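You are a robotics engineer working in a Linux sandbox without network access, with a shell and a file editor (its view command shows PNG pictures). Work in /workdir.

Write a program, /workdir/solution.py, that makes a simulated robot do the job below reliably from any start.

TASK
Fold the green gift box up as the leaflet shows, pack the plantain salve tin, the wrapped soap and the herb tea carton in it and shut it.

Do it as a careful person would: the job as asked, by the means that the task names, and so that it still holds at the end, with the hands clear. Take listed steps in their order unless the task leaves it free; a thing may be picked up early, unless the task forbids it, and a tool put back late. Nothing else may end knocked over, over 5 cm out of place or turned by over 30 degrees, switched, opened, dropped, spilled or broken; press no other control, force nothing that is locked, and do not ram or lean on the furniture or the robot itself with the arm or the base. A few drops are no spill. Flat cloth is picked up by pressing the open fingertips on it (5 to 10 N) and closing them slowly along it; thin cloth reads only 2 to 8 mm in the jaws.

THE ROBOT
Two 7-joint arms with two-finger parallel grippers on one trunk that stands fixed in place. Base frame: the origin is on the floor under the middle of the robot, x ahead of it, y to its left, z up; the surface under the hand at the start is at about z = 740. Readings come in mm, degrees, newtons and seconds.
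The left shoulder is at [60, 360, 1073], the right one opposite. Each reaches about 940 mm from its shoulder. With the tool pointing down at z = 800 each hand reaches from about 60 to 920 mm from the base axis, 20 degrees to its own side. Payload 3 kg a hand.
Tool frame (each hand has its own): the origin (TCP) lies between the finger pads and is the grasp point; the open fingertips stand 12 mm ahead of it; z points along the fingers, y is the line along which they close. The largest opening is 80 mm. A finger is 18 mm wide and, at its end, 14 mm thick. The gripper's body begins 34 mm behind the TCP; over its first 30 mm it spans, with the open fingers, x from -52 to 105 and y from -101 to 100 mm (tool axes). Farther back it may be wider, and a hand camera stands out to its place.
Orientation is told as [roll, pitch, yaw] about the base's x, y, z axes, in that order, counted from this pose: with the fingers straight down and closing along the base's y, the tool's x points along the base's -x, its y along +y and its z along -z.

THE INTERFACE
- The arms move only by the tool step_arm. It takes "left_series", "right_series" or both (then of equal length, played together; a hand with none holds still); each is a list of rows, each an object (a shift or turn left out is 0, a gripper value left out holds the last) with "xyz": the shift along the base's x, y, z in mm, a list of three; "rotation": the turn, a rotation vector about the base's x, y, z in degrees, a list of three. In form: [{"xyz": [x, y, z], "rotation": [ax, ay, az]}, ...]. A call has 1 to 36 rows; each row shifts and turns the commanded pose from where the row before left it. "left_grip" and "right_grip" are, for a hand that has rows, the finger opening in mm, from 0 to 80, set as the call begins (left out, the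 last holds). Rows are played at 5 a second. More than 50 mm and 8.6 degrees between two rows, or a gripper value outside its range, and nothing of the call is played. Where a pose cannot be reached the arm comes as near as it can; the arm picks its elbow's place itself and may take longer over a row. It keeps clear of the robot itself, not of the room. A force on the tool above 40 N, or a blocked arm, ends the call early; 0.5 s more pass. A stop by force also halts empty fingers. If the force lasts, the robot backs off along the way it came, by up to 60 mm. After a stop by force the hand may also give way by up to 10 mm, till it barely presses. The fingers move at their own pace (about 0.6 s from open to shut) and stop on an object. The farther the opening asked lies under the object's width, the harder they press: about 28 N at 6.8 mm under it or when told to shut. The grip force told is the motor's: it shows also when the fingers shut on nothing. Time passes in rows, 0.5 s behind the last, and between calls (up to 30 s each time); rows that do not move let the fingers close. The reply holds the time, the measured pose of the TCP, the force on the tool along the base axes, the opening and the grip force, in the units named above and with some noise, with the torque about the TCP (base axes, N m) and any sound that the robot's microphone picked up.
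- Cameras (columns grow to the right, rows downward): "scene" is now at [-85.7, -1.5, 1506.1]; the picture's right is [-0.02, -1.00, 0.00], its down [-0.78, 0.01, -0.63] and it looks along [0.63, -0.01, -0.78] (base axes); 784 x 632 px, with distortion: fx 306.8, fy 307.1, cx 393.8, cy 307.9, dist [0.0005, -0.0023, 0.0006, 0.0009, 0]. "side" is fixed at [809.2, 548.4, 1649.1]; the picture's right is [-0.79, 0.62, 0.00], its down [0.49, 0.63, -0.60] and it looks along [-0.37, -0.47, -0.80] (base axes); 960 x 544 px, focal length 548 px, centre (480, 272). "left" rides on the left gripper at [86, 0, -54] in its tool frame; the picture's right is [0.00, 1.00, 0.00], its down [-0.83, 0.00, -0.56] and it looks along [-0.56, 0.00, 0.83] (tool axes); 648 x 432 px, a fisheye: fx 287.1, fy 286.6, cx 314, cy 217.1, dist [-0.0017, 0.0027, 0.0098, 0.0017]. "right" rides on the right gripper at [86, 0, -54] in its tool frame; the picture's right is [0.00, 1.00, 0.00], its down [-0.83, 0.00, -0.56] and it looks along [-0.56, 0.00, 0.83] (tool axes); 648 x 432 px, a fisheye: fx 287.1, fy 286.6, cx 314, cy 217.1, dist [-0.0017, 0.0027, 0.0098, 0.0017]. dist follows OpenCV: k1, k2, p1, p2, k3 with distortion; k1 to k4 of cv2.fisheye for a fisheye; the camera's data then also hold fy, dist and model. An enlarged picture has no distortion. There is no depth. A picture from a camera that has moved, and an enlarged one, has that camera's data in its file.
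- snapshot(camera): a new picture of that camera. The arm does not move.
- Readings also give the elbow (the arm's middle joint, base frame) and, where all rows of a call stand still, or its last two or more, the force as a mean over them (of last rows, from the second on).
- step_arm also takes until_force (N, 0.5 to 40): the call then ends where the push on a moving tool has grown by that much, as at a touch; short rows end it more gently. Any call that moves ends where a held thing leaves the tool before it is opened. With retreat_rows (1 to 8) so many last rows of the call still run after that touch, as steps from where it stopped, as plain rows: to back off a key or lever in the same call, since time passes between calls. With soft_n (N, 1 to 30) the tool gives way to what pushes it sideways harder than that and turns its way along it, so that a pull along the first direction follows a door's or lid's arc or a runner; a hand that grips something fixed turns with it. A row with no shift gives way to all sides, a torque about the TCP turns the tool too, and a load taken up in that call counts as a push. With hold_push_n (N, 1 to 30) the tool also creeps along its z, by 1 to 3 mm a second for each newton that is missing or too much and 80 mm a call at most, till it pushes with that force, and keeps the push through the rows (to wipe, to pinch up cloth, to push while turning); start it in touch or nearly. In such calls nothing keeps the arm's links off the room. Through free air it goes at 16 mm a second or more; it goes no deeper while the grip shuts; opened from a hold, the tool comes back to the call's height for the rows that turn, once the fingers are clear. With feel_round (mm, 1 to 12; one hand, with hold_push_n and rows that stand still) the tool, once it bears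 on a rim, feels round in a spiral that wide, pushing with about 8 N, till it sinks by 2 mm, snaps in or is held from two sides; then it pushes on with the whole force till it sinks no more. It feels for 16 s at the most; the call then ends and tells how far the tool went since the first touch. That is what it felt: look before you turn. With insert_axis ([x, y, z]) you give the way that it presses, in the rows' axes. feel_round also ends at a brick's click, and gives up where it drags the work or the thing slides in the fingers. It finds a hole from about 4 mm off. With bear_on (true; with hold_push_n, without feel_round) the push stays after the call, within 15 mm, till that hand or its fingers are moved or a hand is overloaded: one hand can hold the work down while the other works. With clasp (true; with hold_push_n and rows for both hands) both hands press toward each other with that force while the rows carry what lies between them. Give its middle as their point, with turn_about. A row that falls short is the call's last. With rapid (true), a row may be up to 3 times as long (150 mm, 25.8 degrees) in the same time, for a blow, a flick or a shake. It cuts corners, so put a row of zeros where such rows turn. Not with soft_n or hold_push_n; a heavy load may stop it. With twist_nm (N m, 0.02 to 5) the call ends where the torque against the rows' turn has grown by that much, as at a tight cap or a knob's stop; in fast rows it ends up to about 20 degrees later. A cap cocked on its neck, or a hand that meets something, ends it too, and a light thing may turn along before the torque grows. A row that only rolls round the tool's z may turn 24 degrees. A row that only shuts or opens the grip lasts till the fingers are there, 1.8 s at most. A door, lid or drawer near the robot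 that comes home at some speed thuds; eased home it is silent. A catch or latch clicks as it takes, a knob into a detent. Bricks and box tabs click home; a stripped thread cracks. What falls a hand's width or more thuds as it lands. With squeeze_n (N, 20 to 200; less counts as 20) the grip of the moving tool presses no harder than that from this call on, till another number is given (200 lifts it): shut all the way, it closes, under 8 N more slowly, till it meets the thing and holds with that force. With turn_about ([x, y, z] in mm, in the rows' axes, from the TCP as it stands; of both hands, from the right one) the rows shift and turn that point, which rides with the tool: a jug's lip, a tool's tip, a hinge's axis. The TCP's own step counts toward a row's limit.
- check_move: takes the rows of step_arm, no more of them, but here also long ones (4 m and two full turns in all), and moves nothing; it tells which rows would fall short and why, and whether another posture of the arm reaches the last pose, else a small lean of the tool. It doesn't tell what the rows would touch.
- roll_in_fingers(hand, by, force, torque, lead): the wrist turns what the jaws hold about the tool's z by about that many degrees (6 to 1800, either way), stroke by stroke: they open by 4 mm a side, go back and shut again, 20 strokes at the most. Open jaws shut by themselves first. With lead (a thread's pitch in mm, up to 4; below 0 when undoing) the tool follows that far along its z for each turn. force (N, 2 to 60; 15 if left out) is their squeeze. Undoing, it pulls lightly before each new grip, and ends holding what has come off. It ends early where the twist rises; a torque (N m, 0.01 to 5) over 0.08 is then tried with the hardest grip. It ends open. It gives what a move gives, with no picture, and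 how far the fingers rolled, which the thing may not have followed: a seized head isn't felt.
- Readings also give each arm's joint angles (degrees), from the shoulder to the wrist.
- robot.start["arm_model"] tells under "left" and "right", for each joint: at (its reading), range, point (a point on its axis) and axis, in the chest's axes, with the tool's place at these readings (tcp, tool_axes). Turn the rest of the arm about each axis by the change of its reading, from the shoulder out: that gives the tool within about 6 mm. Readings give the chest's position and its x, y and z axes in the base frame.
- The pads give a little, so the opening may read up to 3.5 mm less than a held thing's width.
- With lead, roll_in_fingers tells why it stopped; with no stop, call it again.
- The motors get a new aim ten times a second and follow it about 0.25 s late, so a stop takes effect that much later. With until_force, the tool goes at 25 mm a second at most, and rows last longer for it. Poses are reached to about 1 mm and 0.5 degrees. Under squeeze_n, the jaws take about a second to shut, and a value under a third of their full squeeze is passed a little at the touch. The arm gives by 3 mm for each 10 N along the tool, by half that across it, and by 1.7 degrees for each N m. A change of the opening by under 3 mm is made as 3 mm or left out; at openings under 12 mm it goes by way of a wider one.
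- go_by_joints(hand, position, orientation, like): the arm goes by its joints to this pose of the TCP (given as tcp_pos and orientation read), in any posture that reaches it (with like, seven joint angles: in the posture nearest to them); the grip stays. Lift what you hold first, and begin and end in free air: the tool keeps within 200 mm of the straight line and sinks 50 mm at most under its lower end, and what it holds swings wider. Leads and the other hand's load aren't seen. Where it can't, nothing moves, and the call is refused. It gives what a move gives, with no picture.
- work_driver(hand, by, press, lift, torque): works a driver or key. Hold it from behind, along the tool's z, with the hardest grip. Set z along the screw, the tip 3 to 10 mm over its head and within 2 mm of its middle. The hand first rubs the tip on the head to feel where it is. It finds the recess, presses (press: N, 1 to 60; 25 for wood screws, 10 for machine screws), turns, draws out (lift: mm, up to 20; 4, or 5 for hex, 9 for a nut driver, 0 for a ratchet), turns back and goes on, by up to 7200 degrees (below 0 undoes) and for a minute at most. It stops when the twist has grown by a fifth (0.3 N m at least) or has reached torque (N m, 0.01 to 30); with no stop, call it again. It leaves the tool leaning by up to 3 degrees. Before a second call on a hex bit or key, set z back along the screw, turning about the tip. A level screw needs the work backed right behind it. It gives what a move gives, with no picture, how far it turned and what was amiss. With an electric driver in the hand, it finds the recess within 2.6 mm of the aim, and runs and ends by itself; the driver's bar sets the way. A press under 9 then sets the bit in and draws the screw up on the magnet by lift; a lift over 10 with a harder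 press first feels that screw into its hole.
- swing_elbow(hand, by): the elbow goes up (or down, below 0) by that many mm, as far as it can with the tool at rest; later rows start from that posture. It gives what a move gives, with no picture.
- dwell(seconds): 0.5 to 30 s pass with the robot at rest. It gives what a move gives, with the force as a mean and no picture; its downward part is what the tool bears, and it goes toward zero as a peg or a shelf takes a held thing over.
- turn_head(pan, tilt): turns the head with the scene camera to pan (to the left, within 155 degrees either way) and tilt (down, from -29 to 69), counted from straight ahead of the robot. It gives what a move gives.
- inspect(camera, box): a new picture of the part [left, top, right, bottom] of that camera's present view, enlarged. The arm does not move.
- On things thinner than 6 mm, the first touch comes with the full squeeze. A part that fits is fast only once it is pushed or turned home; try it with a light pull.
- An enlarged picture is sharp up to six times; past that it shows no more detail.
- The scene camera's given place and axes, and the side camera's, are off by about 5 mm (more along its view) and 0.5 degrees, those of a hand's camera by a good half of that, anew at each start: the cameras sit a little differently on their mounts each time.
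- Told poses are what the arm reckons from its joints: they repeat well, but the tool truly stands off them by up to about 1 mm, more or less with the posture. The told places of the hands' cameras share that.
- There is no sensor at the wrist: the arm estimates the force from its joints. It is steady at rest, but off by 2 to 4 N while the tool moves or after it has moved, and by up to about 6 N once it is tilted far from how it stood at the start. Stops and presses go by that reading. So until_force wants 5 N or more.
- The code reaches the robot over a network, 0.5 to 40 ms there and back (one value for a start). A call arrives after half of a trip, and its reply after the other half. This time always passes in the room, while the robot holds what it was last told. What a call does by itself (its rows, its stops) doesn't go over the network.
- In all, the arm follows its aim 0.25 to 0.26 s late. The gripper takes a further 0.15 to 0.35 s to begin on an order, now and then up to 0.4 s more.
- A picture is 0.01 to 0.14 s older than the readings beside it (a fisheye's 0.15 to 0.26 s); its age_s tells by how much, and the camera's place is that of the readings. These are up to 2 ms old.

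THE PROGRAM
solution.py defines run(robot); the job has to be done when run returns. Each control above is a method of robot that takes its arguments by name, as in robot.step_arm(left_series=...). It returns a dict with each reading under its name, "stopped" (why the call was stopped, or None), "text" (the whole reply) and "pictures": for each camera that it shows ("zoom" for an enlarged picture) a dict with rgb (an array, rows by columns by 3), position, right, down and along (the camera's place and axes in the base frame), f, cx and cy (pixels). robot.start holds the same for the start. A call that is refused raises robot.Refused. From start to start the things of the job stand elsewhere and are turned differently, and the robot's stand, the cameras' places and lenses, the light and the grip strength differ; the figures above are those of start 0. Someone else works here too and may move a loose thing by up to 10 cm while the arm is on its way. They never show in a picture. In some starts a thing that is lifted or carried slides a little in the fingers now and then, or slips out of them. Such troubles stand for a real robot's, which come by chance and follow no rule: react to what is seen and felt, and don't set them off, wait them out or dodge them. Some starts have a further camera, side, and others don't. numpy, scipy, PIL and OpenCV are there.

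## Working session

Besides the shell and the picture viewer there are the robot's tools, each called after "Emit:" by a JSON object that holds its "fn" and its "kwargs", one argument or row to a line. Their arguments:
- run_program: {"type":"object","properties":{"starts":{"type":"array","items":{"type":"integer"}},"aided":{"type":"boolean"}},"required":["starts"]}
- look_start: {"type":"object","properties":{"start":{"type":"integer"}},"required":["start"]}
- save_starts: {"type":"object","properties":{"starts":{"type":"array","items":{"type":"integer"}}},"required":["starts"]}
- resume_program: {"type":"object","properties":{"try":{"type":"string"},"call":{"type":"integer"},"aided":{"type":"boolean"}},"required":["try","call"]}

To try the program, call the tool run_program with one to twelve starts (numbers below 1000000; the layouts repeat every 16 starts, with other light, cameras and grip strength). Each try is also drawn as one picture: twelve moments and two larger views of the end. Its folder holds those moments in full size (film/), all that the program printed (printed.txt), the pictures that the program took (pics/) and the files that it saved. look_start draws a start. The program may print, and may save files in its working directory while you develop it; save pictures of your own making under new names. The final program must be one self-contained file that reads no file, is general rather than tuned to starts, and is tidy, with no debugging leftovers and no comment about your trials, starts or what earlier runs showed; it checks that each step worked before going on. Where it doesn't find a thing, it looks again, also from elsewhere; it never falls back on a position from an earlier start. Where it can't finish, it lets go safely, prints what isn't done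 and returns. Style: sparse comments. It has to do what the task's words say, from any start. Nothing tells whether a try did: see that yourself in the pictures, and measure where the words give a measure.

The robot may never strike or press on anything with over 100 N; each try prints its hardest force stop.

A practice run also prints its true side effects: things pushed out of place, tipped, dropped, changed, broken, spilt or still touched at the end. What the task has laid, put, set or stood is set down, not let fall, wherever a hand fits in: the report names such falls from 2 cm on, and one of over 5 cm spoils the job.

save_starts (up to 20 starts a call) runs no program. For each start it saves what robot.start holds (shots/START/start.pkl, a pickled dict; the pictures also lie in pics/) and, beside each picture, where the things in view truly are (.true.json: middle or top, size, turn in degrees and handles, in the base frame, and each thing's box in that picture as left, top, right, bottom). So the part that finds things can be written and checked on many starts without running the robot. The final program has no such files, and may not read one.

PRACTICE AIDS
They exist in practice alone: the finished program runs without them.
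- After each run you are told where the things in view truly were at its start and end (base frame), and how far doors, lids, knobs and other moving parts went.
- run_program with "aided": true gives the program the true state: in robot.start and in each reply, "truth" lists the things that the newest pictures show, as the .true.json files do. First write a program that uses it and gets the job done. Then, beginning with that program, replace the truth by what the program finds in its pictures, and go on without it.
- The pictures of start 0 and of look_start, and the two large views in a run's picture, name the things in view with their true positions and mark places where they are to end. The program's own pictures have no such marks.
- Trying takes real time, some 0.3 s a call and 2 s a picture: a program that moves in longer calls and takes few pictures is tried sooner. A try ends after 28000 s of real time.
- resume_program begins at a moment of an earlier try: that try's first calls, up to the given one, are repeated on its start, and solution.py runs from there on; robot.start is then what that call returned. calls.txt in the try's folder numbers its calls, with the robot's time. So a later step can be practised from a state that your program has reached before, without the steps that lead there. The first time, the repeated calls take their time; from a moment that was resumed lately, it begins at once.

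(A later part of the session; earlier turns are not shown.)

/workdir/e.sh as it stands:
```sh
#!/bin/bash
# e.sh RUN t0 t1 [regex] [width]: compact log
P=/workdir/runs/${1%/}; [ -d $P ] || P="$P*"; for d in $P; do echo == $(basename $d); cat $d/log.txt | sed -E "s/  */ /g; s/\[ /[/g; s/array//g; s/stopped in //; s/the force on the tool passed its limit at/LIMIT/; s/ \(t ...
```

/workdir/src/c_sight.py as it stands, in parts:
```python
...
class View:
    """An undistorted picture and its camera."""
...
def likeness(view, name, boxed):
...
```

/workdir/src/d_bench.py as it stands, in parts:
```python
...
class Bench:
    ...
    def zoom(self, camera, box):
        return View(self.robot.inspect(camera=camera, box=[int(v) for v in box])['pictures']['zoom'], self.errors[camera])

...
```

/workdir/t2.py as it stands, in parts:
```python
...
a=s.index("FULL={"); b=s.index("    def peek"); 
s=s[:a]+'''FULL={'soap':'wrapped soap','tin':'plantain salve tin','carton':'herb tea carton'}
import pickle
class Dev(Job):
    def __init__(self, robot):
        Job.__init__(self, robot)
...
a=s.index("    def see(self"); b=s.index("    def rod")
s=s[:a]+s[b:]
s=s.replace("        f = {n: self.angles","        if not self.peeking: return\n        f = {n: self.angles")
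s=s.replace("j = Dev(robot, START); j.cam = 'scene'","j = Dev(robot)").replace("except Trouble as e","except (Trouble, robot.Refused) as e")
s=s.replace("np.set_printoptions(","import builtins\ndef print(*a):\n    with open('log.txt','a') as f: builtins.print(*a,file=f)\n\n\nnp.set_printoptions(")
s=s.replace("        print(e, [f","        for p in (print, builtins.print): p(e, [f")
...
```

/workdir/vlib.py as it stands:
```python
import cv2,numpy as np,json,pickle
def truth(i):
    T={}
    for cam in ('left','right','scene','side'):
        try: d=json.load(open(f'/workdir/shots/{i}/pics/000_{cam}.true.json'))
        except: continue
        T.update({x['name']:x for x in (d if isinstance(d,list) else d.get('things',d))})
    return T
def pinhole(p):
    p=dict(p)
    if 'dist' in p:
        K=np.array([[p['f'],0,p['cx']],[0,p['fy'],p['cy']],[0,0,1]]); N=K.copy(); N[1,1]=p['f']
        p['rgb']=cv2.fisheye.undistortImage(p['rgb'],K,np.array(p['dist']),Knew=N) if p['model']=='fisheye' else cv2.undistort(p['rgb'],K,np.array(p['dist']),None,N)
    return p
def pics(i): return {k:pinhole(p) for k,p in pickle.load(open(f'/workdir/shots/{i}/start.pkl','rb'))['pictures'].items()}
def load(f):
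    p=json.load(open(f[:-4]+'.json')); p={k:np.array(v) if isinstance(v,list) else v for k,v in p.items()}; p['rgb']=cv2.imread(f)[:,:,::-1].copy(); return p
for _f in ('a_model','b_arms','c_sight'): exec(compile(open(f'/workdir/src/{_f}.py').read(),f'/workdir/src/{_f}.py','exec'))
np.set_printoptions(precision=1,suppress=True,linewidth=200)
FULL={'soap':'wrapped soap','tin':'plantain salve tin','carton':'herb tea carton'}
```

Emit:
{"fn": "run_program", "kwargs": {
  "starts": [32,33,34,36,39,41,42,44],
  "aided": true
}}

```text
start 32: the program ran to its end; ended at 930 s after 532 calls; force stops 1, the hardest at 40 N; side effects: none; picture: runs/082_start32/film.png
truly, at the start (base frame, mm): green gift box middle [545.0, -32.0, 741.0], turned -144.0 degrees; plantain salve tin middle [485.0, 407.0, 749.0], turned -113.0 degrees; green gift box inside top [547.0, -35.0, 743.0], turned -144.0 degrees; wrapped soap middle [626.0, 228.0, 749.0], turned -72.0 degrees; herb tea carton middle [502.0, -347.0, 749.0], turned -119.0 degrees; green gift box right lid wing middle [557.0, -223.0, 741.0], turned to 0.0 degrees (shut 90.0, open 0.0); green gift box lid middle [640.0, -162.0, 741.0], turned to -0.0 degrees (shut 90.0, open 0.0); green gift box tuck flap middle [685.0, -223.0, 741.0], turned to -0.0 degrees (shut 90.0, open 0.0); green gift box right back ear middle [501.0, -163.0, 741.0], turned to 0.0 degrees (shut 90.0, open 0.0); green gift box back wall middle [593.0, -98.0, 741.0], turned to -0.0 degrees (shut 90.0, open 0.0); green gift box left lid wing middle [723.0, -101.0, 741.0], turned to 0.0 degrees (shut 90.0, open 0.0); green gift box right outer wall middle [447.0, -104.0, 741.0], turned to -0.0 degrees (shut 90.0, open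 0.0); green gift box right wall top middle [421.0, -123.0, 741.0], turned to 0.0 degrees (shut 90.0, open 0.0); green gift box left back ear middle [683.0, -30.0, 741.0], turned to 0.0 degrees (shut 90.0, open 0.0); green gift box right inner wall middle [396.0, -141.0, 741.0], turned to 0.0 degrees (shut 90.0, open 0.0); green gift box left front ear middle [589.0, 99.0, 741.0], turned to -0.0 degrees (shut 90.0, open 0.0)
truly, at the end (base frame, mm): green gift box middle [442.0, 1.0, 742.0], turned -91.0 degrees; plantain salve tin middle [443.0, -2.0, 752.0], turned -114.0 degrees; green gift box inside top [446.0, 0.0, 743.0], turned -91.0 degrees; wrapped soap middle [443.0, 48.0, 752.0], turned -6.0 degrees; herb tea carton middle [439.0, -50.0, 753.0], turned -179.0 degrees; green gift box left wall top middle [443.0, 91.0, 798.0], turned to 95.0 degrees (shut 90.0, open 0.0); green gift box right wall top middle [441.0, -90.0, 798.0], turned to 93.8 degrees (shut 90.0, open 0.0); green gift box left outer wall middle [444.0, 94.0, 770.0], turned to 89.6 degrees (shut 90.0, open 0.0); green gift box right outer wall middle [441.0, -93.0, 770.0], turned to 89.5 degrees (shut 90.0, open 0.0); green gift box left back ear middle [472.0, 90.0, 768.0], turned to 89.5 degrees (shut 90.0, open 0.0); green gift box right back ear middle [470.0, -90.0, 768.0], turned to 89.5 degrees (shut 90.0, open 0.0); green gift box left inner wall middle [443.0, 87.0, 770.0], turned to 85.3 degrees (shut 90.0, open 0.0); green gift box right inner wall middle [441.0, -86.0, 770.0], turned to 85.4 degrees (shut 90.0, open 0.0); green gift box left front ear middle [414.0, 91.0, 769.0], turned to 89.4 degrees (shut 90.0, open 0.0); green gift box left lid wing middle [444.0, 80.0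, 776.0], turned to 96.8 degrees (shut 90.0, open 0.0); green gift box right front ear middle [411.0, -89.0, 769.0], turned to 89.4 degrees (shut 90.0, open 0.0)
truly, parts that move: green gift box right lid wing turns from 90 (shut) to 0 (open) degrees: 0 at the start, 0 to 161.5 on the way, 96.2 at the end; green gift box lid turns from 90 (shut) to 0 (open) degrees: -0 at the start, -0 to 91.3 on the way, 91.3 at the end; green gift box tuck flap turns from 90 (shut) to 0 (open) degrees: -0 at the start, -0 to 109.9 on the way, 88.3 at the end; green gift box right back ear turns from 90 (shut) to 0 (open) degrees: 0 at the start, -36.9 to 134.7 on the way, 89.5 at the end; green gift box back wall turns from 90 (shut) to 0 (open) degrees: -0 at the start, -0 to 150.4 on the way, 91.3 at the end; green gift box left lid wing turns from 90 (shut) to 0 (open) degrees: 0 at the start, 0 to 162.4 on the way, 96.8 at the end; green gift box right outer wall turns from 90 (shut) to 0 (open) degrees: -0 at the start, -0 to 90.4 on the way, 89.5 at the end; green gift box right wall top turns from 90 (shut) to 0 (open) degrees: 0 at the start, 0 to 95.1 on the way, 93.8 at the end

start 33: the program ran to its end; ended at 954 s after 562 calls; force stops 0; side effects: none; picture: runs/082_start33/film.png
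truly, at the start (base frame, mm): green gift box middle [547.0, 6.0, 741.0], turned -105.0 degrees; plantain salve tin middle [741.0, 162.0, 749.0], turned -49.0 degrees; green gift box inside top [551.0, 4.0, 743.0], turned -105.0 degrees; wrapped soap middle [513.0, 235.0, 749.0], turned -78.0 degrees; herb tea carton middle [658.0, -290.0, 749.0], turned 67.0 degrees; green gift box right inner wall middle [498.0, -173.0, 741.0], turned to 0.0 degrees (shut 90.0, open 0.0); green gift box right wall top middle [506.0, -143.0, 741.0], turned to 0.0 degrees (shut 90.0, open 0.0); green gift box right outer wall middle [514.0, -112.0, 741.0], turned to -0.0 degrees (shut 90.0, open 0.0); green gift box right back ear middle [594.0, -124.0, 741.0], turned to 0.0 degrees (shut 90.0, open 0.0); green gift box left inner wall middle [596.0, 184.0, 741.0], turned to 0.0 degrees (shut 90.0, open 0.0); green gift box left wall top middle [587.0, 154.0, 741.0], turned to 0.0 degrees (shut 90.0, open 0.0); green gift box left front ear middle [500.0, 135.0, 741.0], turned to -0.0 degrees (shut 90.0, open 0.0); green gift box left outer wall middle [579.0, 123.0, 741.0], turned to -0.0 degrees (shut 90.0, open 0.0); green gift box right front ear middle [440.0, -82.0, 741.0], turned to -0.0 degrees (shut 90.0, open 0.0); green gift box right lid wing middle [675.0, -136.0, 741.0], turned to 0.0 degrees (shut 90.0, open 0.0); green gift box left back ear middle [653.0, 93.0, 741.0], turned to 0.0 degrees (shut 90.0, open 0.0)
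truly, at the end (base frame, mm): green gift box middle [445.0, -2.0, 742.0], turned -92.0 degrees; plantain salve tin middle [446.0, -4.0, 752.0], turned -47.0 degrees; green gift box inside top [449.0, -2.0, 743.0], turned -92.0 degrees; wrapped soap middle [445.0, 45.0, 752.0], turned -4.0 degrees; herb tea carton middle [442.0, -54.0, 753.0], turned 1.0 degrees; green gift box right wall top middle [443.0, -92.0, 798.0], turned to 94.9 degrees (shut 90.0, open 0.0); green gift box left wall top middle [448.0, 88.0, 798.0], turned to 94.9 degrees (shut 90.0, open 0.0); green gift box right outer wall middle [443.0, -96.0, 770.0], turned to 89.6 degrees (shut 90.0, open 0.0); green gift box right back ear middle [472.0, -93.0, 768.0], turned to 89.5 degrees (shut 90.0, open 0.0); green gift box left outer wall middle [448.0, 91.0, 770.0], turned to 89.6 degrees (shut 90.0, open 0.0); green gift box right inner wall middle [443.0, -89.0, 770.0], turned to 85.2 degrees (shut 90.0, open 0.0); green gift box left back ear middle [477.0, 87.0, 768.0], turned to 89.5 degrees (shut 90.0, open 0.0); green gift box right lid wing middle [444.0, -82.0, 776.0], turned to 94.7 degrees (shut 90.0, open 0.0); green gift box left inner wall middle [448.0, 85.0, 770.0], turned to 85.3 degrees (shut 90.0, open 0.0); green gift box right front ear middle [413.0, -91.0, 769.0], turned to 89.5 degrees (shut 90.0, open 0.0); green gift box left front ear middle [418.0, 89.0, 769.0], turned to 89.4 degrees (shut 90.0, open 0.0)
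truly, parts that move: green gift box right inner wall turns from 90 (shut) to 0 (open) degrees: 0 at the start, 0 to 109.8 on the way, 85.2 at the end; green gift box right wall top turns from 90 (shut) to 0 (open) degrees: 0 at the start, 0 to 97.5 on the way, 94.9 at the end; green gift box right outer wall turns from 90 (shut) to 0 (open) degrees: -0 at the start, -0 to 90.4 on the way, 89.6 at the end; green gift box right back ear turns from 90 (shut) to 0 (open) degrees: 0 at the start, -32.9 to 143.4 on the way, 89.5 at the end; green gift box left inner wall turns from 90 (shut) to 0 (open) degrees: 0 at the start, 0 to 106.2 on the way, 85.3 at the end; green gift box left wall top turns from 90 (shut) to 0 (open) degrees: 0 at the start, -0.1 to 99.3 on the way, 94.9 at the end; green gift box left front ear turns from 90 (shut) to 0 (open) degrees: -0 at the start, -17.2 to 139 on the way, 89.4 at the end; green gift box left outer wall turns from 90 (shut) to 0 (open) degrees: -0 at the start, -0.1 to 90.4 on the way, 89.6 at the end

start 34: the program ran to its end; ended at 968 s after 571 calls; force stops 0; side effects: none; picture: runs/082_start34/film.png
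truly, at the start (base frame, mm): green gift box middle [501.0, 62.0, 741.0], turned -70.0 degrees; plantain salve tin middle [428.0, 348.0, 749.0], turned 88.0 degrees; green gift box inside top [505.0, 63.0, 743.0], turned -70.0 degrees; wrapped soap middle [782.0, 352.0, 749.0], turned -129.0 degrees; herb tea carton middle [710.0, -170.0, 749.0], turned 58.0 degrees; green gift box right front ear middle [465.0, -71.0, 741.0], turned to -0.0 degrees (shut 90.0, open 0.0); green gift box right outer wall middle [543.0, -53.0, 741.0], turned to -0.0 degrees (shut 90.0, open 0.0); green gift box right wall top middle [553.0, -83.0, 741.0], turned to 0.0 degrees (shut 90.0, open 0.0); green gift box right inner wall middle [564.0, -112.0, 741.0], turned to 0.0 degrees (shut 90.0, open 0.0); green gift box front wall middle [425.0, 34.0, 741.0], turned to -0.0 degrees (shut 90.0, open 0.0); green gift box left inner wall middle [437.0, 236.0, 741.0], turned to 0.0 degrees (shut 90.0, open 0.0); green gift box left back ear middle [537.0, 195.0, 741.0], turned to 0.0 degrees (shut 90.0, open 0.0); green gift box right back ear middle [614.0, -17.0, 741.0], turned to 0.0 degrees (shut 90.0, open 0.0); green gift box left lid wing middle [617.0, 214.0, 741.0], turned to 0.0 degrees (shut 90.0, open 0.0); green gift box left wall top middle [448.0, 207.0, 741.0], turned to 0.0 degrees (shut 90.0, open 0.0); green gift box left outer wall middle [459.0, 177.0, 741.0], turned to -0.0 degrees (shut 90.0, open 0.0)
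truly, at the end (base frame, mm): green gift box middle [443.0, 51.0, 742.0], turned -90.0 degrees; plantain salve tin middle [443.0, 51.0, 752.0], turned 85.0 degrees; green gift box inside top [447.0, 51.0, 743.0], turned -90.0 degrees; wrapped soap middle [442.0, 100.0, 752.0], turned 178.0 degrees; herb tea carton middle [438.0, 2.0, 753.0], turned 3.0 degrees; green gift box left wall top middle [442.0, 141.0, 798.0], turned to 94.9 degrees (shut 90.0, open 0.0); green gift box left outer wall middle [442.0, 144.0, 770.0], turned to 89.6 degrees (shut 90.0, open 0.0); green gift box left back ear middle [471.0, 141.0, 768.0], turned to 89.5 degrees (shut 90.0, open 0.0); green gift box left inner wall middle [442.0, 138.0, 770.0], turned to 85.4 degrees (shut 90.0, open 0.0); green gift box left lid wing middle [443.0, 131.0, 776.0], turned to 95.9 degrees (shut 90.0, open 0.0); green gift box left front ear middle [412.0, 141.0, 769.0], turned to 89.4 degrees (shut 90.0, open 0.0); green gift box lid middle [443.0, 51.0, 796.0], turned to 91.3 degrees (shut 90.0, open 0.0); green gift box right wall top middle [443.0, -39.0, 798.0], turned to 94.9 degrees (shut 90.0, open 0.0); green gift box back wall middle [494.0, 51.0, 770.0], turned to 91.3 degrees (shut 90.0, open 0.0); green gift box right outer wall middle [443.0, -43.0, 770.0], turned to 89.6 degrees (shut 90.0, open 0.0); green gift box tuck flap middle [393.0, 51.0, 769.0], turned to 88.3 degrees (shut 90.0, open 0.0)
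truly, parts that move: green gift box right front ear turns from 90 (shut) to 0 (open) degrees: -0 at the start, -17.5 to 131.9 on the way, 89.5 at the end; green gift box right outer wall turns from 90 (shut) to 0 (open) degrees: -0 at the start, -0 to 90.4 on the way, 89.6 at the end; green gift box right wall top turns from 90 (shut) to 0 (open) degrees: 0 at the start, 0 to 97.8 on the way, 94.9 at the end; green gift box right inner wall turns from 90 (shut) to 0 (open) degrees: 0 at the start, 0 to 109.5 on the way, 85.3 at the end; green gift box front wall turns from 90 (shut) to 0 (open) degrees: -0 at the start, -0 to 142.6 on the way, 89.2 at the end; green gift box left inner wall turns from 90 (shut) to 0 (open) degrees: 0 at the start, 0 to 106.5 on the way, 85.4 at the end; green gift box left back ear turns from 90 (shut) to 0 (open) degrees: 0 at the start, -39.3 to 134.2 on the way, 89.5 at the end; green gift box right back ear turns from 90 (shut) to 0 (open) degrees: 0 at the start, -39.3 to 138.9 on the way, 89.5 at the end

start 36: the program ran to its end; ended at 967 s after 567 calls; force stops 3, the hardest at 44 N; side effects: none; picture: runs/082_start36/film.png
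truly, at the start (base frame, mm): green gift box middle [524.0, -90.0, 741.0], turned 156.0 degrees; plantain salve tin middle [463.0, 211.0, 749.0], turned -179.0 degrees; green gift box inside top [522.0, -94.0, 743.0], turned 156.0 degrees; wrapped soap middle [519.0, 111.0, 749.0], turned 121.0 degrees; herb tea carton middle [640.0, -494.0, 749.0], turned -4.0 degrees; green gift box left lid wing middle [553.0, -279.0, 741.0], turned to 0.0 degrees (shut 90.0, open 0.0); green gift box left back ear middle [595.0, -209.0, 741.0], turned to 0.0 degrees (shut 90.0, open 0.0); green gift box front wall middle [556.0, -17.0, 741.0], turned to 0.0 degrees (shut 90.0, open 0.0); green gift box lid middle [459.0, -237.0, 741.0], turned to -0.0 degrees (shut 90.0, open 0.0); green gift box tuck flap middle [429.0, -307.0, 741.0], turned to -0.0 degrees (shut 90.0, open 0.0); green gift box right front ear middle [452.0, 28.0, 741.0], turned to -0.0 degrees (shut 90.0, open 0.0); green gift box left front ear middle [659.0, -63.0, 741.0], turned to -0.0 degrees (shut 90.0, open 0.0); green gift box back wall middle [491.0, -165.0, 741.0], turned to -0.0 degrees (shut 90.0, open 0.0); green gift box left wall top middle [664.0, -152.0, 741.0], turned to 0.0 degrees (shut 90.0, open 0.0); green gift box left outer wall middle [635.0, -139.0, 741.0], turned to -0.0 degrees (shut 90.0, open 0.0); green gift box left inner wall middle [693.0, -165.0, 741.0], turned to 0.0 degrees (shut 90.0, open 0.0)
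truly, at the end (base frame, mm): green gift box middle [445.0, -7.0, 742.0], turned -96.0 degrees; plantain salve tin middle [443.0, -7.0, 752.0], turned -177.0 degrees; green gift box inside top [449.0, -8.0, 743.0], turned -96.0 degrees; wrapped soap middle [447.0, 44.0, 752.0], turned 172.0 degrees; herb tea carton middle [436.0, -56.0, 753.0], turned -3.0 degrees; green gift box right wall top middle [436.0, -97.0, 798.0], turned to 93.1 degrees (shut 90.0, open 0.0); green gift box left wall top middle [454.0, 82.0, 798.0], turned to 94.9 degrees (shut 90.0, open 0.0); green gift box right back ear middle [465.0, -100.0, 768.0], turned to 89.5 degrees (shut 90.0, open 0.0); green gift box right outer wall middle [435.0, -100.0, 770.0], turned to 89.5 degrees (shut 90.0, open 0.0); green gift box right inner wall middle [436.0, -93.0, 770.0], turned to 86.2 degrees (shut 90.0, open 0.0); green gift box right lid wing middle [438.0, -86.0, 776.0], turned to 97.3 degrees (shut 90.0, open 0.0); green gift box right front ear middle [406.0, -94.0, 769.0], turned to 89.4 degrees (shut 90.0, open 0.0); green gift box left outer wall middle [454.0, 86.0, 770.0], turned to 89.6 degrees (shut 90.0, open 0.0); green gift box left front ear middle [424.0, 85.0, 769.0], turned to 89.4 degrees (shut 90.0, open 0.0); green gift box left back ear middle [483.0, 79.0, 768.0], turned to 89.5 degrees (shut 90.0, open 0.0); green gift box left inner wall middle [453.0, 79.0, 770.0], turned to 85.0 degrees (shut 90.0, open 0.0)
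truly, parts that move: green gift box left lid wing turns from 90 (shut) to 0 (open) degrees: 0 at the start, -0.4 to 162.5 on the way, 96.8 at the end; green gift box left back ear turns from 90 (shut) to 0 (open) degrees: 0 at the start, -31.4 to 143 on the way, 89.5 at the end; green gift box front wall turns from 90 (shut) to 0 (open) degrees: 0 at the start, 0 to 140.1 on the way, 89.2 at the end; green gift box lid turns from 90 (shut) to 0 (open) degrees: -0 at the start, -0 to 91.3 on the way, 91.3 at the end; green gift box tuck flap turns from 90 (shut) to 0 (open) degrees: -0 at the start, -0 to 109.5 on the way, 88.2 at the end; green gift box right front ear turns from 90 (shut) to 0 (open) degrees: -0 at the start, -11.1 to 131.5 on the way, 89.4 at the end; green gift box left front ear turns from 90 (shut) to 0 (open) degrees: -0 at the start, -11.1 to 133.7 on the way, 89.4 at the end; green gift box back wall turns from 90 (shut) to 0 (open) degrees: -0 at the start, -0 to 149.1 on the way, 91.3 at the end

start 39: the program ran to its end; ended at 1257 s after 771 calls; force stops 0; side effects: none; picture: runs/082_start39/film.png
truly, at the start (base frame, mm): green gift box middle [684.0, -72.0, 741.0], turned 135.0 degrees; plantain salve tin middle [877.0, 261.0, 749.0], turned -72.0 degrees; green gift box inside top [681.0, -75.0, 743.0], turned 135.0 degrees; wrapped soap middle [666.0, 176.0, 749.0], turned -130.0 degrees; herb tea carton middle [653.0, -355.0, 749.0], turned -120.0 degrees; green gift box tuck flap middle [518.0, -240.0, 741.0], turned to -0.0 degrees (shut 90.0, open 0.0); green gift box left lid wing middle [643.0, -259.0, 741.0], turned to 0.0 degrees (shut 90.0, open 0.0); green gift box right front ear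 middle [660.0, 64.0, 741.0], turned to -0.0 degrees (shut 90.0, open 0.0); green gift box lid middle [571.0, -186.0, 741.0], turned to -0.0 degrees (shut 90.0, open 0.0); green gift box right inner wall middle [553.0, 58.0, 741.0], turned to 0.0 degrees (shut 90.0, open 0.0); green gift box right wall top middle [575.0, 36.0, 741.0], turned to 0.0 degrees (shut 90.0, open 0.0); green gift box left back ear middle [708.0, -208.0, 741.0], turned to 0.0 degrees (shut 90.0, open 0.0); green gift box right outer wall middle [598.0, 14.0, 741.0], turned to -0.0 degrees (shut 90.0, open 0.0); green gift box back wall middle [627.0, -130.0, 741.0], turned to -0.0 degrees (shut 90.0, open 0.0); green gift box right lid wing middle [498.0, -114.0, 741.0], turned to 0.0 degrees (shut 90.0, open 0.0); green gift box front wall middle [741.0, -15.0, 741.0], turned to 0.0 degrees (shut 90.0, open 0.0)
truly, at the end (base frame, mm): green gift box middle [531.0, -6.0, 742.0], turned -94.0 degrees; plantain salve tin middle [531.0, -6.0, 752.0], turned -70.0 degrees; green gift box inside top [535.0, -6.0, 743.0], turned -94.0 degrees; wrapped soap middle [531.0, 43.0, 752.0], turned 174.0 degrees; herb tea carton middle [517.0, -54.0, 752.0], turned 174.0 degrees; green gift box right wall top middle [525.0, -96.0, 798.0], turned to 94.9 degrees (shut 90.0, open 0.0); green gift box left wall top middle [536.0, 84.0, 798.0], turned to 94.9 degrees (shut 90.0, open 0.0); green gift box right outer wall middle [525.0, -99.0, 770.0], turned to 89.6 degrees (shut 90.0, open 0.0); green gift box right front ear middle [495.0, -94.0, 769.0], turned to 89.5 degrees (shut 90.0, open 0.0); green gift box right lid wing middle [523.0, -84.0, 786.0], turned to 98.0 degrees (shut 90.0, open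 0.0); green gift box right inner wall middle [525.0, -92.0, 770.0], turned to 85.3 degrees (shut 90.0, open 0.0); green gift box right back ear middle [554.0, -97.0, 768.0], turned to 89.5 degrees (shut 90.0, open 0.0); green gift box left front ear middle [507.0, 86.0, 769.0], turned to 89.5 degrees (shut 90.0, open 0.0); green gift box left outer wall middle [537.0, 88.0, 770.0], turned to 89.6 degrees (shut 90.0, open 0.0); green gift box left lid wing middle [533.0, 74.0, 785.0], turned to 96.7 degrees (shut 90.0, open 0.0); green gift box left inner wall middle [536.0, 81.0, 770.0], turned to 85.1 degrees (shut 90.0, open 0.0)
truly, parts that move: green gift box tuck flap turns from 90 (shut) to 0 (open) degrees: -0 at the start, -0 to 108.9 on the way, 97.7 at the end; green gift box left lid wing turns from 90 (shut) to 0 (open) degrees: 0 at the start, 0 to 162.2 on the way, 96.7 at the end; green gift box right front ear turns from 90 (shut) to 0 (open) degrees: -0 at the start, -12.4 to 134.1 on the way, 89.5 at the end; green gift box lid turns from 90 (shut) to 0 (open) degrees: -0 at the start, -0.4 to 81.2 on the way, 80.6 at the end; green gift box right inner wall turns from 90 (shut) to 0 (open) degrees: 0 at the start, 0 to 110.9 on the way, 85.3 at the end; green gift box right wall top turns from 90 (shut) to 0 (open) degrees: 0 at the start, 0 to 95.1 on the way, 94.9 at the end; green gift box left back ear turns from 90 (shut) to 0 (open) degrees: 0 at the start, -27.8 to 136.6 on the way, 89.5 at the end; green gift box right outer wall turns from 90 (shut) to 0 (open) degrees: -0 at the start, -0.3 to 90.4 on the way, 89.6 at the end
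the lid does not stay shut ['shut:1278']

start 41: the program ran to its end; ended at 971 s after 561 calls; force stops 4, the hardest at 40 N; side effects: none; picture: runs/082_start41/film.png
truly, at the start (base frame, mm): green gift box middle [599.0, 170.0, 741.0], turned -137.0 degrees; plantain salve tin middle [524.0, 409.0, 749.0], turned -115.0 degrees; green gift box inside top [601.0, 167.0, 743.0], turned -137.0 degrees; wrapped soap middle [744.0, 420.0, 749.0], turned 59.0 degrees; herb tea carton middle [588.0, -175.0, 749.0], turned -167.0 degrees; green gift box right back ear middle [570.0, 35.0, 741.0], turned to 0.0 degrees (shut 90.0, open 0.0); green gift box right lid wing middle [633.0, -18.0, 741.0], turned to 0.0 degrees (shut 90.0, open 0.0); green gift box right inner wall middle [463.0, 44.0, 741.0], turned to 0.0 degrees (shut 90.0, open 0.0); green gift box right wall top middle [486.0, 65.0, 741.0], turned to 0.0 degrees (shut 90.0, open 0.0); green gift box right outer wall middle [509.0, 87.0, 741.0], turned to -0.0 degrees (shut 90.0, open 0.0); green gift box lid middle [708.0, 53.0, 741.0], turned to -0.0 degrees (shut 90.0, open 0.0); green gift box back wall middle [654.0, 111.0, 741.0], turned to -0.0 degrees (shut 90.0, open 0.0); green gift box right front ear middle [462.0, 151.0, 741.0], turned to -0.0 degrees (shut 90.0, open 0.0); green gift box tuck flap middle [760.0, -3.0, 741.0], turned to -0.0 degrees (shut 90.0, open 0.0); green gift box front wall middle [544.0, 229.0, 741.0], turned to 0.0 degrees (shut 90.0, open 0.0); green gift box left front ear middle [627.0, 305.0, 741.0], turned to -0.0 degrees (shut 90.0, open 0.0)
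truly, at the end (base frame, mm): green gift box middle [536.0, 59.0, 742.0], turned -87.0 degrees; plantain salve tin middle [537.0, 60.0, 752.0], turned -115.0 degrees; green gift box inside top [540.0, 59.0, 743.0], turned -87.0 degrees; wrapped soap middle [533.0, 109.0, 752.0], turned 1.0 degrees; herb tea carton middle [536.0, 10.0, 753.0], turned -174.0 degrees; green gift box left wall top middle [531.0, 149.0, 798.0], turned to 94.9 degrees (shut 90.0, open 0.0); green gift box left outer wall middle [531.0, 152.0, 770.0], turned to 89.6 degrees (shut 90.0, open 0.0); green gift box left front ear middle [501.0, 147.0, 769.0], turned to 89.4 degrees (shut 90.0, open 0.0); green gift box left inner wall middle [531.0, 146.0, 770.0], turned to 85.4 degrees (shut 90.0, open 0.0); green gift box left lid wing middle [532.0, 139.0, 776.0], turned to 95.6 degrees (shut 90.0, open 0.0); green gift box left back ear middle [560.0, 151.0, 768.0], turned to 89.5 degrees (shut 90.0, open 0.0); green gift box lid middle [536.0, 59.0, 796.0], turned to 91.3 degrees (shut 90.0, open 0.0); green gift box front wall middle [483.0, 56.0, 770.0], turned to 89.1 degrees (shut 90.0, open 0.0); green gift box tuck flap middle [486.0, 56.0, 769.0], turned to 88.3 degrees (shut 90.0, open 0.0); green gift box back wall middle [588.0, 62.0, 770.0], turned to 91.3 degrees (shut 90.0, open 0.0); green gift box right wall top middle [541.0, -31.0, 798.0], turned to 93.8 degrees (shut 90.0, open 0.0)
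truly, parts that move: green gift box right back ear turns from 90 (shut) to 0 (open) degrees: 0 at the start, -28.2 to 135.9 on the way, 89.5 at the end; green gift box right lid wing turns from 90 (shut) to 0 (open) degrees: 0 at the start, 0 to 160 on the way, 95.2 at the end; green gift box right inner wall turns from 90 (shut) to 0 (open) degrees: 0 at the start, 0 to 112 on the way, 85.3 at the end; green gift box right wall top turns from 90 (shut) to 0 (open) degrees: 0 at the start, 0 to 95.1 on the way, 93.8 at the end; green gift box right outer wall turns from 90 (shut) to 0 (open) degrees: -0 at the start, -0 to 90.5 on the way, 89.6 at the end; green gift box lid turns from 90 (shut) to 0 (open) degrees: -0 at the start, -0 to 91.3 on the way, 91.3 at the end; green gift box back wall turns from 90 (shut) to 0 (open) degrees: -0 at the start, -0 to 148.3 on the way, 91.3 at the end; green gift box right front ear turns from 90 (shut) to 0 (open) degrees: -0 at the start, -12.6 to 134.8 on the way, 89.5 at the end

start 42: the program ran to its end; ended at 938 s after 561 calls; force stops 1, the hardest at 40 N; side effects: none; picture: runs/082_start42/film.png
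truly, at the start (base frame, mm): green gift box middle [617.0, 93.0, 741.0], turned 173.0 degrees; plantain salve tin middle [423.0, 277.0, 749.0], turned -139.0 degrees; green gift box inside top [617.0, 89.0, 743.0], turned 173.0 degrees; wrapped soap middle [447.0, 419.0, 749.0], turned -166.0 degrees; herb tea carton middle [547.0, -271.0, 749.0], turned -131.0 degrees; green gift box right lid wing middle [495.0, -53.0, 741.0], turned to 0.0 degrees (shut 90.0, open 0.0); green gift box right back ear middle [495.0, 28.0, 741.0], turned to 0.0 degrees (shut 90.0, open 0.0); green gift box lid middle [597.0, -66.0, 741.0], turned to -0.0 degrees (shut 90.0, open 0.0); green gift box tuck flap middle [587.0, -141.0, 741.0], turned to -0.0 degrees (shut 90.0, open 0.0); green gift box back wall middle [607.0, 12.0, 741.0], turned to -0.0 degrees (shut 90.0, open 0.0); green gift box right outer wall middle [496.0, 109.0, 741.0], turned to -0.0 degrees (shut 90.0, open 0.0); green gift box right wall top middle [465.0, 113.0, 741.0], turned to 0.0 degrees (shut 90.0, open 0.0); green gift box right inner wall middle [434.0, 117.0, 741.0], turned to 0.0 degrees (shut 90.0, open 0.0); green gift box left lid wing middle [699.0, -80.0, 741.0], turned to 0.0 degrees (shut 90.0, open 0.0); green gift box right front ear middle [516.0, 186.0, 741.0], turned to -0.0 degrees (shut 90.0, open 0.0); green gift box left back ear middle [719.0, 0.0, 741.0], turned to 0.0 degrees (shut 90.0, open 0.0)
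truly, at the end (base frame, mm): green gift box middle [449.0, 0.0, 741.0], turned -90.0 degrees; plantain salve tin middle [449.0, 1.0, 752.0], turned -139.0 degrees; green gift box inside top [453.0, 0.0, 743.0], turned -90.0 degrees; wrapped soap middle [448.0, 49.0, 752.0], turned 177.0 degrees; herb tea carton middle [445.0, -51.0, 752.0], turned -179.0 degrees; green gift box left wall top middle [450.0, 91.0, 798.0], turned to 93.8 degrees (shut 90.0, open 0.0); green gift box right wall top middle [449.0, -90.0, 798.0], turned to 93.9 degrees (shut 90.0, open 0.0); green gift box left outer wall middle [450.0, 94.0, 770.0], turned to 89.5 degrees (shut 90.0, open 0.0); green gift box right outer wall middle [449.0, -93.0, 770.0], turned to 89.5 degrees (shut 90.0, open 0.0); green gift box left back ear middle [479.0, 90.0, 768.0], turned to 89.5 degrees (shut 90.0, open 0.0); green gift box right back ear middle [478.0, -90.0, 768.0], turned to 89.5 degrees (shut 90.0, open 0.0); green gift box left inner wall middle [450.0, 87.0, 770.0], turned to 85.4 degrees (shut 90.0, open 0.0); green gift box right inner wall middle [449.0, -86.0, 770.0], turned to 85.4 degrees (shut 90.0, open 0.0); green gift box left front ear middle [420.0, 91.0, 769.0], turned to 89.4 degrees (shut 90.0, open 0.0); green gift box right front ear middle [419.0, -90.0, 769.0], turned to 89.4 degrees (shut 90.0, open 0.0); green gift box right lid wing middle [449.0, -80.0, 776.0], turned to 94.3 degrees (shut 90.0, open 0.0)
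truly, parts that move: green gift box right lid wing turns from 90 (shut) to 0 (open) degrees: 0 at the start, 0 to 158.4 on the way, 94.3 at the end; green gift box right back ear turns from 90 (shut) to 0 (open) degrees: 0 at the start, -33.4 to 141.1 on the way, 89.5 at the end; green gift box lid turns from 90 (shut) to 0 (open) degrees: -0 at the start, -0 to 91.3 on the way, 91.3 at the end; green gift box tuck flap turns from 90 (shut) to 0 (open) degrees: -0 at the start, -0 to 110 on the way, 88.3 at the end; green gift box back wall turns from 90 (shut) to 0 (open) degrees: -0 at the start, -0 to 149.5 on the way, 91.3 at the end; green gift box right outer wall turns from 90 (shut) to 0 (open) degrees: -0 at the start, -0 to 90.4 on the way, 89.5 at the end; green gift box right wall top turns from 90 (shut) to 0 (open) degrees: 0 at the start, 0 to 98.1 on the way, 93.9 at the end; green gift box right inner wall turns from 90 (shut) to 0 (open) degrees: 0 at the start, 0 to 109.5 on the way, 85.4 at the end

start 44: the program ran to its end; ended at 994 s after 596 calls; force stops 0; side effects: none; picture: runs/082_start44/film.png
truly, at the start (base frame, mm): green gift box middle [707.0, -9.0, 741.0], turned 63.0 degrees; plantain salve tin middle [510.0, 262.0, 749.0], turned -156.0 degrees; green gift box inside top [703.0, -7.0, 743.0], turned 63.0 degrees; wrapped soap middle [648.0, 229.0, 749.0], turned -41.0 degrees; herb tea carton middle [570.0, -288.0, 749.0], turned 111.0 degrees; green gift box left inner wall middle [622.0, -174.0, 741.0], turned to 0.0 degrees (shut 90.0, open 0.0); green gift box left wall top middle [636.0, -146.0, 741.0], turned to 0.0 degrees (shut 90.0, open 0.0); green gift box left outer wall middle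 [651.0, -117.0, 741.0], turned to -0.0 degrees (shut 90.0, open 0.0); green gift box left back ear middle [584.0, -73.0, 741.0], turned to 0.0 degrees (shut 90.0, open 0.0); green gift box left front ear middle [726.0, -146.0, 741.0], turned to -0.0 degrees (shut 90.0, open 0.0); green gift box right lid wing middle [611.0, 156.0, 741.0], turned to 0.0 degrees (shut 90.0, open 0.0); green gift box left lid wing middle [517.0, -27.0, 741.0], turned to 0.0 degrees (shut 90.0, open 0.0); green gift box right back ear middle [688.0, 128.0, 741.0], turned to 0.0 degrees (shut 90.0, open 0.0); green gift box back wall middle [634.0, 28.0, 741.0], turned to -0.0 degrees (shut 90.0, open 0.0); green gift box tuck flap middle [497.0, 99.0, 741.0], turned to -0.0 degrees (shut 90.0, open 0.0); green gift box front wall middle [778.0, -46.0, 741.0], turned to 0.0 degrees (shut 90.0, open 0.0)
truly, at the end (base frame, mm): green gift box middle [518.0, 4.0, 742.0], turned -89.0 degrees; plantain salve tin middle [519.0, 4.0, 752.0], turned -159.0 degrees; green gift box inside top [522.0, 4.0, 743.0], turned -89.0 degrees; wrapped soap middle [518.0, 53.0, 752.0], turned -1.0 degrees; herb tea carton middle [517.0, -47.0, 753.0], turned 4.0 degrees; green gift box left wall top middle [516.0, 94.0, 798.0], turned to 94.9 degrees (shut 90.0, open 0.0); green gift box right wall top middle [520.0, -86.0, 798.0], turned to 94.9 degrees (shut 90.0, open 0.0); green gift box left outer wall middle [516.0, 98.0, 770.0], turned to 89.6 degrees (shut 90.0, open 0.0); green gift box left front ear middle [486.0, 94.0, 769.0], turned to 89.4 degrees (shut 90.0, open 0.0); green gift box left inner wall middle [516.0, 91.0, 770.0], turned to 85.2 degrees (shut 90.0, open 0.0); green gift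 box right outer wall middle [520.0, -89.0, 770.0], turned to 89.6 degrees (shut 90.0, open 0.0); green gift box right front ear middle [490.0, -87.0, 769.0], turned to 89.4 degrees (shut 90.0, open 0.0); green gift box left back ear middle [545.0, 95.0, 768.0], turned to 89.5 degrees (shut 90.0, open 0.0); green gift box left lid wing middle [517.0, 84.0, 776.0], turned to 96.7 degrees (shut 90.0, open 0.0); green gift box right inner wall middle [520.0, -83.0, 770.0], turned to 85.3 degrees (shut 90.0, open 0.0); green gift box right lid wing middle [520.0, -76.0, 776.0], turned to 95.8 degrees (shut 90.0, open 0.0)
truly, parts that move: green gift box left inner wall turns from 90 (shut) to 0 (open) degrees: 0 at the start, 0 to 106.4 on the way, 85.2 at the end; green gift box left wall top turns from 90 (shut) to 0 (open) degrees: 0 at the start, 0 to 99.3 on the way, 94.9 at the end; green gift box left outer wall turns from 90 (shut) to 0 (open) degrees: -0 at the start, -0.8 to 90.4 on the way, 89.6 at the end; green gift box left back ear turns from 90 (shut) to 0 (open) degrees: 0 at the start, -34.3 to 138.2 on the way, 89.5 at the end; green gift box left front ear turns from 90 (shut) to 0 (open) degrees: -0 at the start, -16.4 to 130.7 on the way, 89.4 at the end; green gift box right lid wing turns from 90 (shut) to 0 (open) degrees: 0 at the start, 0 to 160.8 on the way, 95.8 at the end; green gift box left lid wing turns from 90 (shut) to 0 (open) degrees: 0 at the start, -0.7 to 162.3 on the way, 96.7 at the end; green gift box right back ear turns from 90 (shut) to 0 (open) degrees: 0 at the start, -34.3 to 140.9 on the way, 89.4 at the end
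```

```bash
cd /workdir
./e.sh 082_start39 690 1300 . 150 | grep -vE "wing (held|before)|fail|scene [a-z]* 0\.[012]" | uniq | head -70; grep -h "# in" runs/082_start39/log.txt | sed -E 's/  +/ /g; s/\[ /[/g'| uniq
```

```text
== 082_start39
[692] down: l p[-183.6 -36.2 38.8] e[0.4 -0.2 -0.2] F[1.3 0.5 -0.6] g0.0 innerL=5 front=89 topL=6 topR=90 outerL=24 box[1.1 -2.3 11. ] yaw-0.5 tilt11
[703] up: l p[-90.6 -35.8 98.9] e[-0.5 0.2 0.3] F[2.2 1.3 0.8] g0.0 feL=90 outerL=90 box[0. -1.4 1. ] yaw0.5 tilt0
[718.8] #93 Box(527.3,-3.8,-92.9) sh0.96 [-0.7 -0.8 0.1] front=92 back=87 lid=7 feL=82/86 beL=83 outerL=50/49
[734] holding: r p[60.3 -51.3 33.5] e[0.3 1.1 5.2] F[1.9 -2.8 10.2] g2.9 innerL=1 topL=1 outerL=49 box[-1.9 0.6 2. ] yaw-0.1 tilt0
[744] over: l p[-81.9 -9.1 41.6] e[0.9 -0.1 1.4] F[4.3 -0.1 2.6] g50.6 topL=99 innerL=19 outerL=90 beL=90 box[-1.9 0.6 1. ] yaw-0.1 tilt0
[747] width 38: l p[-77.6 -9.1 35.4] e[-0.1 -0.1 1.4] F[0.9 -1.4 3.3] g37.0 innerL=30 box[-1.9 0.6 1. ] yaw-0.1 tilt0
[750] width 32: l p[-80.5 -8.3 25. ] e[-0. 0.7 1. ] F[0.3 -0.7 3.1] g30.8 innerL=48 box[-1.9 0.6 2. ] yaw-0.1 tilt0
[754] width 26: l p[-83.7 -9. 17.9] e[-0.2 0. 0.9] F[0.5 -1.6 2.3] g24.9 innerL=60 box[-1.9 0.6 1. ] yaw-0.1 tilt0
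[756] width 21: l p[-85.3 -9.1 18.1] e[0.7 -0.1 1.1] F[3.7 -3. 4.4] g23.1 innerL=66 topL=95 box[-1.9 0.6 1. ] yaw-0.1 tilt0
[764] loose 10.0 9.2 0.1: l p[-88.8 -9. 20.3] e[0.7 0. 0.3] F[2.1 -0.2 0.5] g10.3
[768] loose 9.7 9.2 3.0: l p[-88.8 -9. 20.2] e[0.7 0. 0.2] F[2. -0.3 0.2] g9.5
[769.3] ! ['latch:937', 'bear:292'] heard: click, click
[778] pressed: l p[-87.7 -7.5 13.3] e[1.8 1.5 13.8] F[-2.4 -8.2 29.9] g10.1 innerL=90 topL=91 front=90 box[2.1 0.8 2. ] yaw-0.1 tilt0
 89.8 90.6 89.9 rod [-86.8 2.8] ff 4.6
[796.3] #101 Box(527.1,-7.0,-92.1) sh0.95 [-0.9 -1. 0.9] front=93 back=88 lid=7 feL=82/90 beL=83 outerL=87/90
 #105 left soap 0.89 [684.4 308.2] [3.4 -1.8] 2 0
[808] held soap: l p[-321.3 141.6 8.9] e[-0.5 -0. -0.1] F[2. -1.3 0.8] g43.8
[829.3] #106 Box(528.3,-6.1,-92.3) sh0.90 [0.3 -0.1 0.7] lid=4
 # in soap[-53 -4 12]-2/0
 #107 scene soap 0.62 [526.5 46. ] [-0.5 -1. ] 1 0
 #108 scene soap 0.62 [526.5 46. ] [-0.5 -1. ] 1 0
 #110 scene carton 0.41 [592.2 -388.6] [11.2 -3.6] -2 0
 #111 left carton 0.14 [421.6 621.1] [-159.4 1006.1] -2 0
 #112 left carton 0.16 [458.4 184.6] [-122.6 569.6] -90 0
 #113 right carton 0.45 [592. -389.4] [11. -4.4] 0 0
 #114 right carton 0.53 [584.4 -389.2] [3.4 -4.2] -2 0
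 #115 scene carton 0.41 [594.3 -388.8] [13.3 -3.8] -2 0
 #116 left carton 0.14 [422.3 621.1] [-158.7 1006.1] -2 0
 #117 left carton 0.16 [460.6 236. ] [-120.4 621. ] -90 0
 #118 right carton 0.45 [593.4 -389.5] [12.4 -4.5] 0 0
 #119 right carton 0.52 [594.1 -388.3] [13.1 -3.3] -3 0
[869] held carton: r p[379. 77.6 8.8] e[0.2 0.3 -0.2] F[-1.4 -2. -0.9] g40.3
[875.7] ! ['stow:1175', 'pack:1122'] row 4 (right hand): touch; the 
[892.1] #120 Box(527.8,-3.1,-93.3) sh0.89 [0.8 -0.1 0.7] lid=5
 # in soap[-53 -3 12]-2/0 carton[56 -11 12]-2/0
 #121 scene carton 0.56 [514. -58.4] [2. -0.4] 1 0
 #122 scene carton 0.56 [514. -57.7] [2. 0.3] 0 0
[900.1] ! ['stow:1170', 'nudge:1152'] row 17 (right hand): touch; the
[907.4] #123 Box(536.1,-0.7,-91.4) sh0.89 [0.1 0.3 0.6] lid=5
 # in soap[-53 -4 12]-2/0 carton[54 -10 12]-2/0
 #124 scene carton 0.57 [525.5 -55.2] [1.5 -0.2] 0 0
 #125 scene carton 0.57 [525.5 -55.2] [1.5 -0.2] 0 0
[915.4] ! ['stow:1170', 'nudge:1152'] row 17 (right hand): touch; the
[923.0] #126 Box(544.9,2.5,-90.7) sh0.89 [0.9 -0.5 0.3] lid=5
 # in soap[-52 -3 12]-2/0 carton[56 -10 12]-2/0
 #127 scene carton 0.56 [535. -52.1] [2. 0.9] -2 0
 #128 scene carton 0.56 [535. -52.1] [2. 0.9] -2 0
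[930.9] ! ['stow:1170', 'nudge:1152'] row 17 (right hand): touch; the
[939.2] #129 Box(551.1,4.9,-89.1) sh0.88 [0.1 -0.1 -0.1] lid=5
 # in soap[-52 -4 12]-2/0 carton[55 -10 12]-3/0
 #130 scene carton 0.56 [543.4 -50. ] [1.4 0. ] 0 0
 #131 scene carton 0.56 [543.4 -50. ] [1.4 0. ] 0 0
[947.0] ! ['stow:1170', 'nudge:1152'] row 18 (right hand): touch; the
[953.8] #132 Box(558.2,7.1,-88.4) sh0.89 [0.2 0.1 0.6] lid=5
 # in soap[-52 -4 12]-2/0 carton[56 -10 12]-2/0
 #133 scene carton 0.55 [551.1 -47.9] [2.1 1.1] -2 0
 #134 scene carton 0.55 [551.1 -47.9] [2.1 1.1] -2 0
 #138 left tin 0.82 [799.7 299.3] [-2.3 -0.7] 0 0
[964] held tin: l p[-286.1 249.5 8.8] e[-0.7 -0. -0.2] F[1.5 -1.1 0.9] g52.1
[981.8] #139 Box(558.3,5.4,-88.3) sh0.89 [0.3 -0.6 -0.3] lid=5
 # in
 #140 scene tin 0.70 [558.2 9.4] [0.2 1.4] 0 0
 #141 scene tin 0.70 [558.2 9.4] [0.2 1.4] 0 0
 #142 scene carton 0.55 [551.4 -51.4] [2.4 1.6] -2 0
[989.9] ! ['draw_in:1161', 'nudge:1152'] row 16 (right hand): touch; the
[997.6] #143 Box(558.5,8.7,-88.3) sh0.89 [0.5 -0.3 -0.3] lid=5
 # in
 #144 scene soap 0.58 [552.3 61.8] [-0.7 -0.2] 1 0
[1007.5] ! ['draw_in:1161', 'nudge:1152'] row 17 (left hand): touch; the 
 # in soap[-53 -4 12]-2/0
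 # in soap[-53 -3 12]-2/0 carton[56 -11 12]-2/0
 # in soap[-53 -4 12]-2/0 carton[54 -10 12]-2/0
 # in soap[-52 -3 12]-2/0 carton[56 -10 12]-2/0
 # in soap[-52 -4 12]-2/0 carton[55 -10 12]-3/0
 # in soap[-52 -4 12]-2/0 carton[56 -10 12]-2/0
 # in soap[-53 -3 12]-3/0 tin[-2 0 12]-0/0 carton[59 -11 12]-3/0
 # in soap[-53 -3 12]-3/0 tin[-2 0 12]-0/0 carton[53 -11 12]-3/0
 # in soap[-48 -2 12]-3/0 tin[0 0 12]-0/0 carton[53 -10 12]-3/0
 # in soap[-49 -2 12]-3/0 tin[0 0 12]-0/0 carton[49 -11 12]-3/0
```

```bash
cd /workdir && cat > t8.py <<'E'
import sys,glob
from vlib import *
r=sys.argv[1]; name=sys.argv[2]; z=sorted(glob.glob(f'runs/{r}/pics/*zoom.png')); d=pickle.load(open(sorted(glob.glob(f'runs/{r}/look*.pkl'))[0],'rb')); out=[]
for n in sys.argv[3:]:
    p=load(z[int(n)]); v=View(p,np.zeros(6)); L=likeness(v,name,False)
    im=np.vstack([p['rgb'][:,:,::-1],np.uint8(np.dstack([L*255]*3))]); out.append(cv2.resize(im,(int(im.shape[1]*900/im.shape[0]),900)))
cv2.imwrite('v/a.png',np.hstack(out))
E
python3 t8.py 082_start39 carton 115 118 119; grep -h "carton 0\.[3-9]" runs/0{77,79,82}*/log.txt | grep -v scene | sed -E 's/.*carton ([0-9.]+) \[[^]]*\]/\1/; s/  +/ /g' | tr '\n' ';'
```

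```text
0.71 [2.3 3.2] -2 0;0.75 [4.4 1.7] -2 0;0.73 [-0.6 5.3] 2 0;0.81 [4.4 0.1] 2 0;0.81 [ 4.3 -0.1] 3 0;0.82 [4.8 0.1] -2 0;0.77 [1.2 4.7] 2 0;0.81 [ 4.1 -0.8] -2 0;0.76 [ 4.4 -0.4] -2 0;0.78 [ 4. -0.3] -2 0;0.72 [3.6 5.1] 3 0;0.82 [ 5.8 -0.1] 0 0;0.83 [5.1 1.1] 2 0;0.84 [4.5 0.1] 2 0;0.80 [4.5 1.1] -2 0;0.76 [4. 0.4] 2 0;0.84 [ 4.2 -0.1] -2 0;0.84 [5. 0.5] -2 0;0.71 [4.3 2.6] 0 0;0.71 [5.6 0.3] 2 0;0.79 [ 4.2 -0.2] -2 0;0.82 [4.9 0.1] -2 0;0.85 [4.9 1.8] 0 0;0.84 [3.9 0.7] 0 0;0.82 [4.7 1.6] -2 0;0.80 [5. 0.5] 2 0;0.71 [-1.4 5.2] -2 0;0.78 [5.4 1.3] -4 0;0.75 [ 5.1 -0.6] 2 0;0.75 [ 4.7 -0.6] -4 0;0.66 [1. 4.9] 0 0;0.73 [ 5.1 -0.4] -1 0;0.83 [4.6 2.2] 1 0;0.81 [ 4.4 -1.1] 1 0;0.80 [4.5 0. ] 2 0;0.72 [1.7 4.6] 0 0;0.80 [3.7 3.4] 2 0;0.87 [ 5.2 -1.4] 2 0;0.74 [2.3 3.3] 2 0;0.76 [5.5 0. ] -2 0;0.78 [ 6.5 -0.5] -2 0;0.75 [ 6.8 -0.6] -2 0;0.53 [4.5 2.3] 2 0;0.45 [14.8 -4.4] 0 0;0.45 [14.2 -3.6] 3 0;0.51 [13.6 -2.3] -2 0;0.46 [13.1 -4.6] 0 0;0.47 [13.1 -4.6] 0 0;0.48 [13.1 -4.6] 0 0;0.47 [13. -5.3] 0 0;0.47 [13.1 -4.8] 0 0;0.45 [11. -4.4] 0 0;0.53 [ 3.4 -4.2] -2 0;0.45 [12.4 -4.5] 0 0;0.52 [13.1 -3.3] -3 0;0.83 [3.4 2. ] 0 0;0.81 [4.1 1.7] 0 0;0.75 [3.5 3.7] -2 0;0.69 [ 6.8 -0.1] 4 0;0.74 [-1.3 4.5] -2 0;0.81 [5.5 0.9] -2 0;
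```

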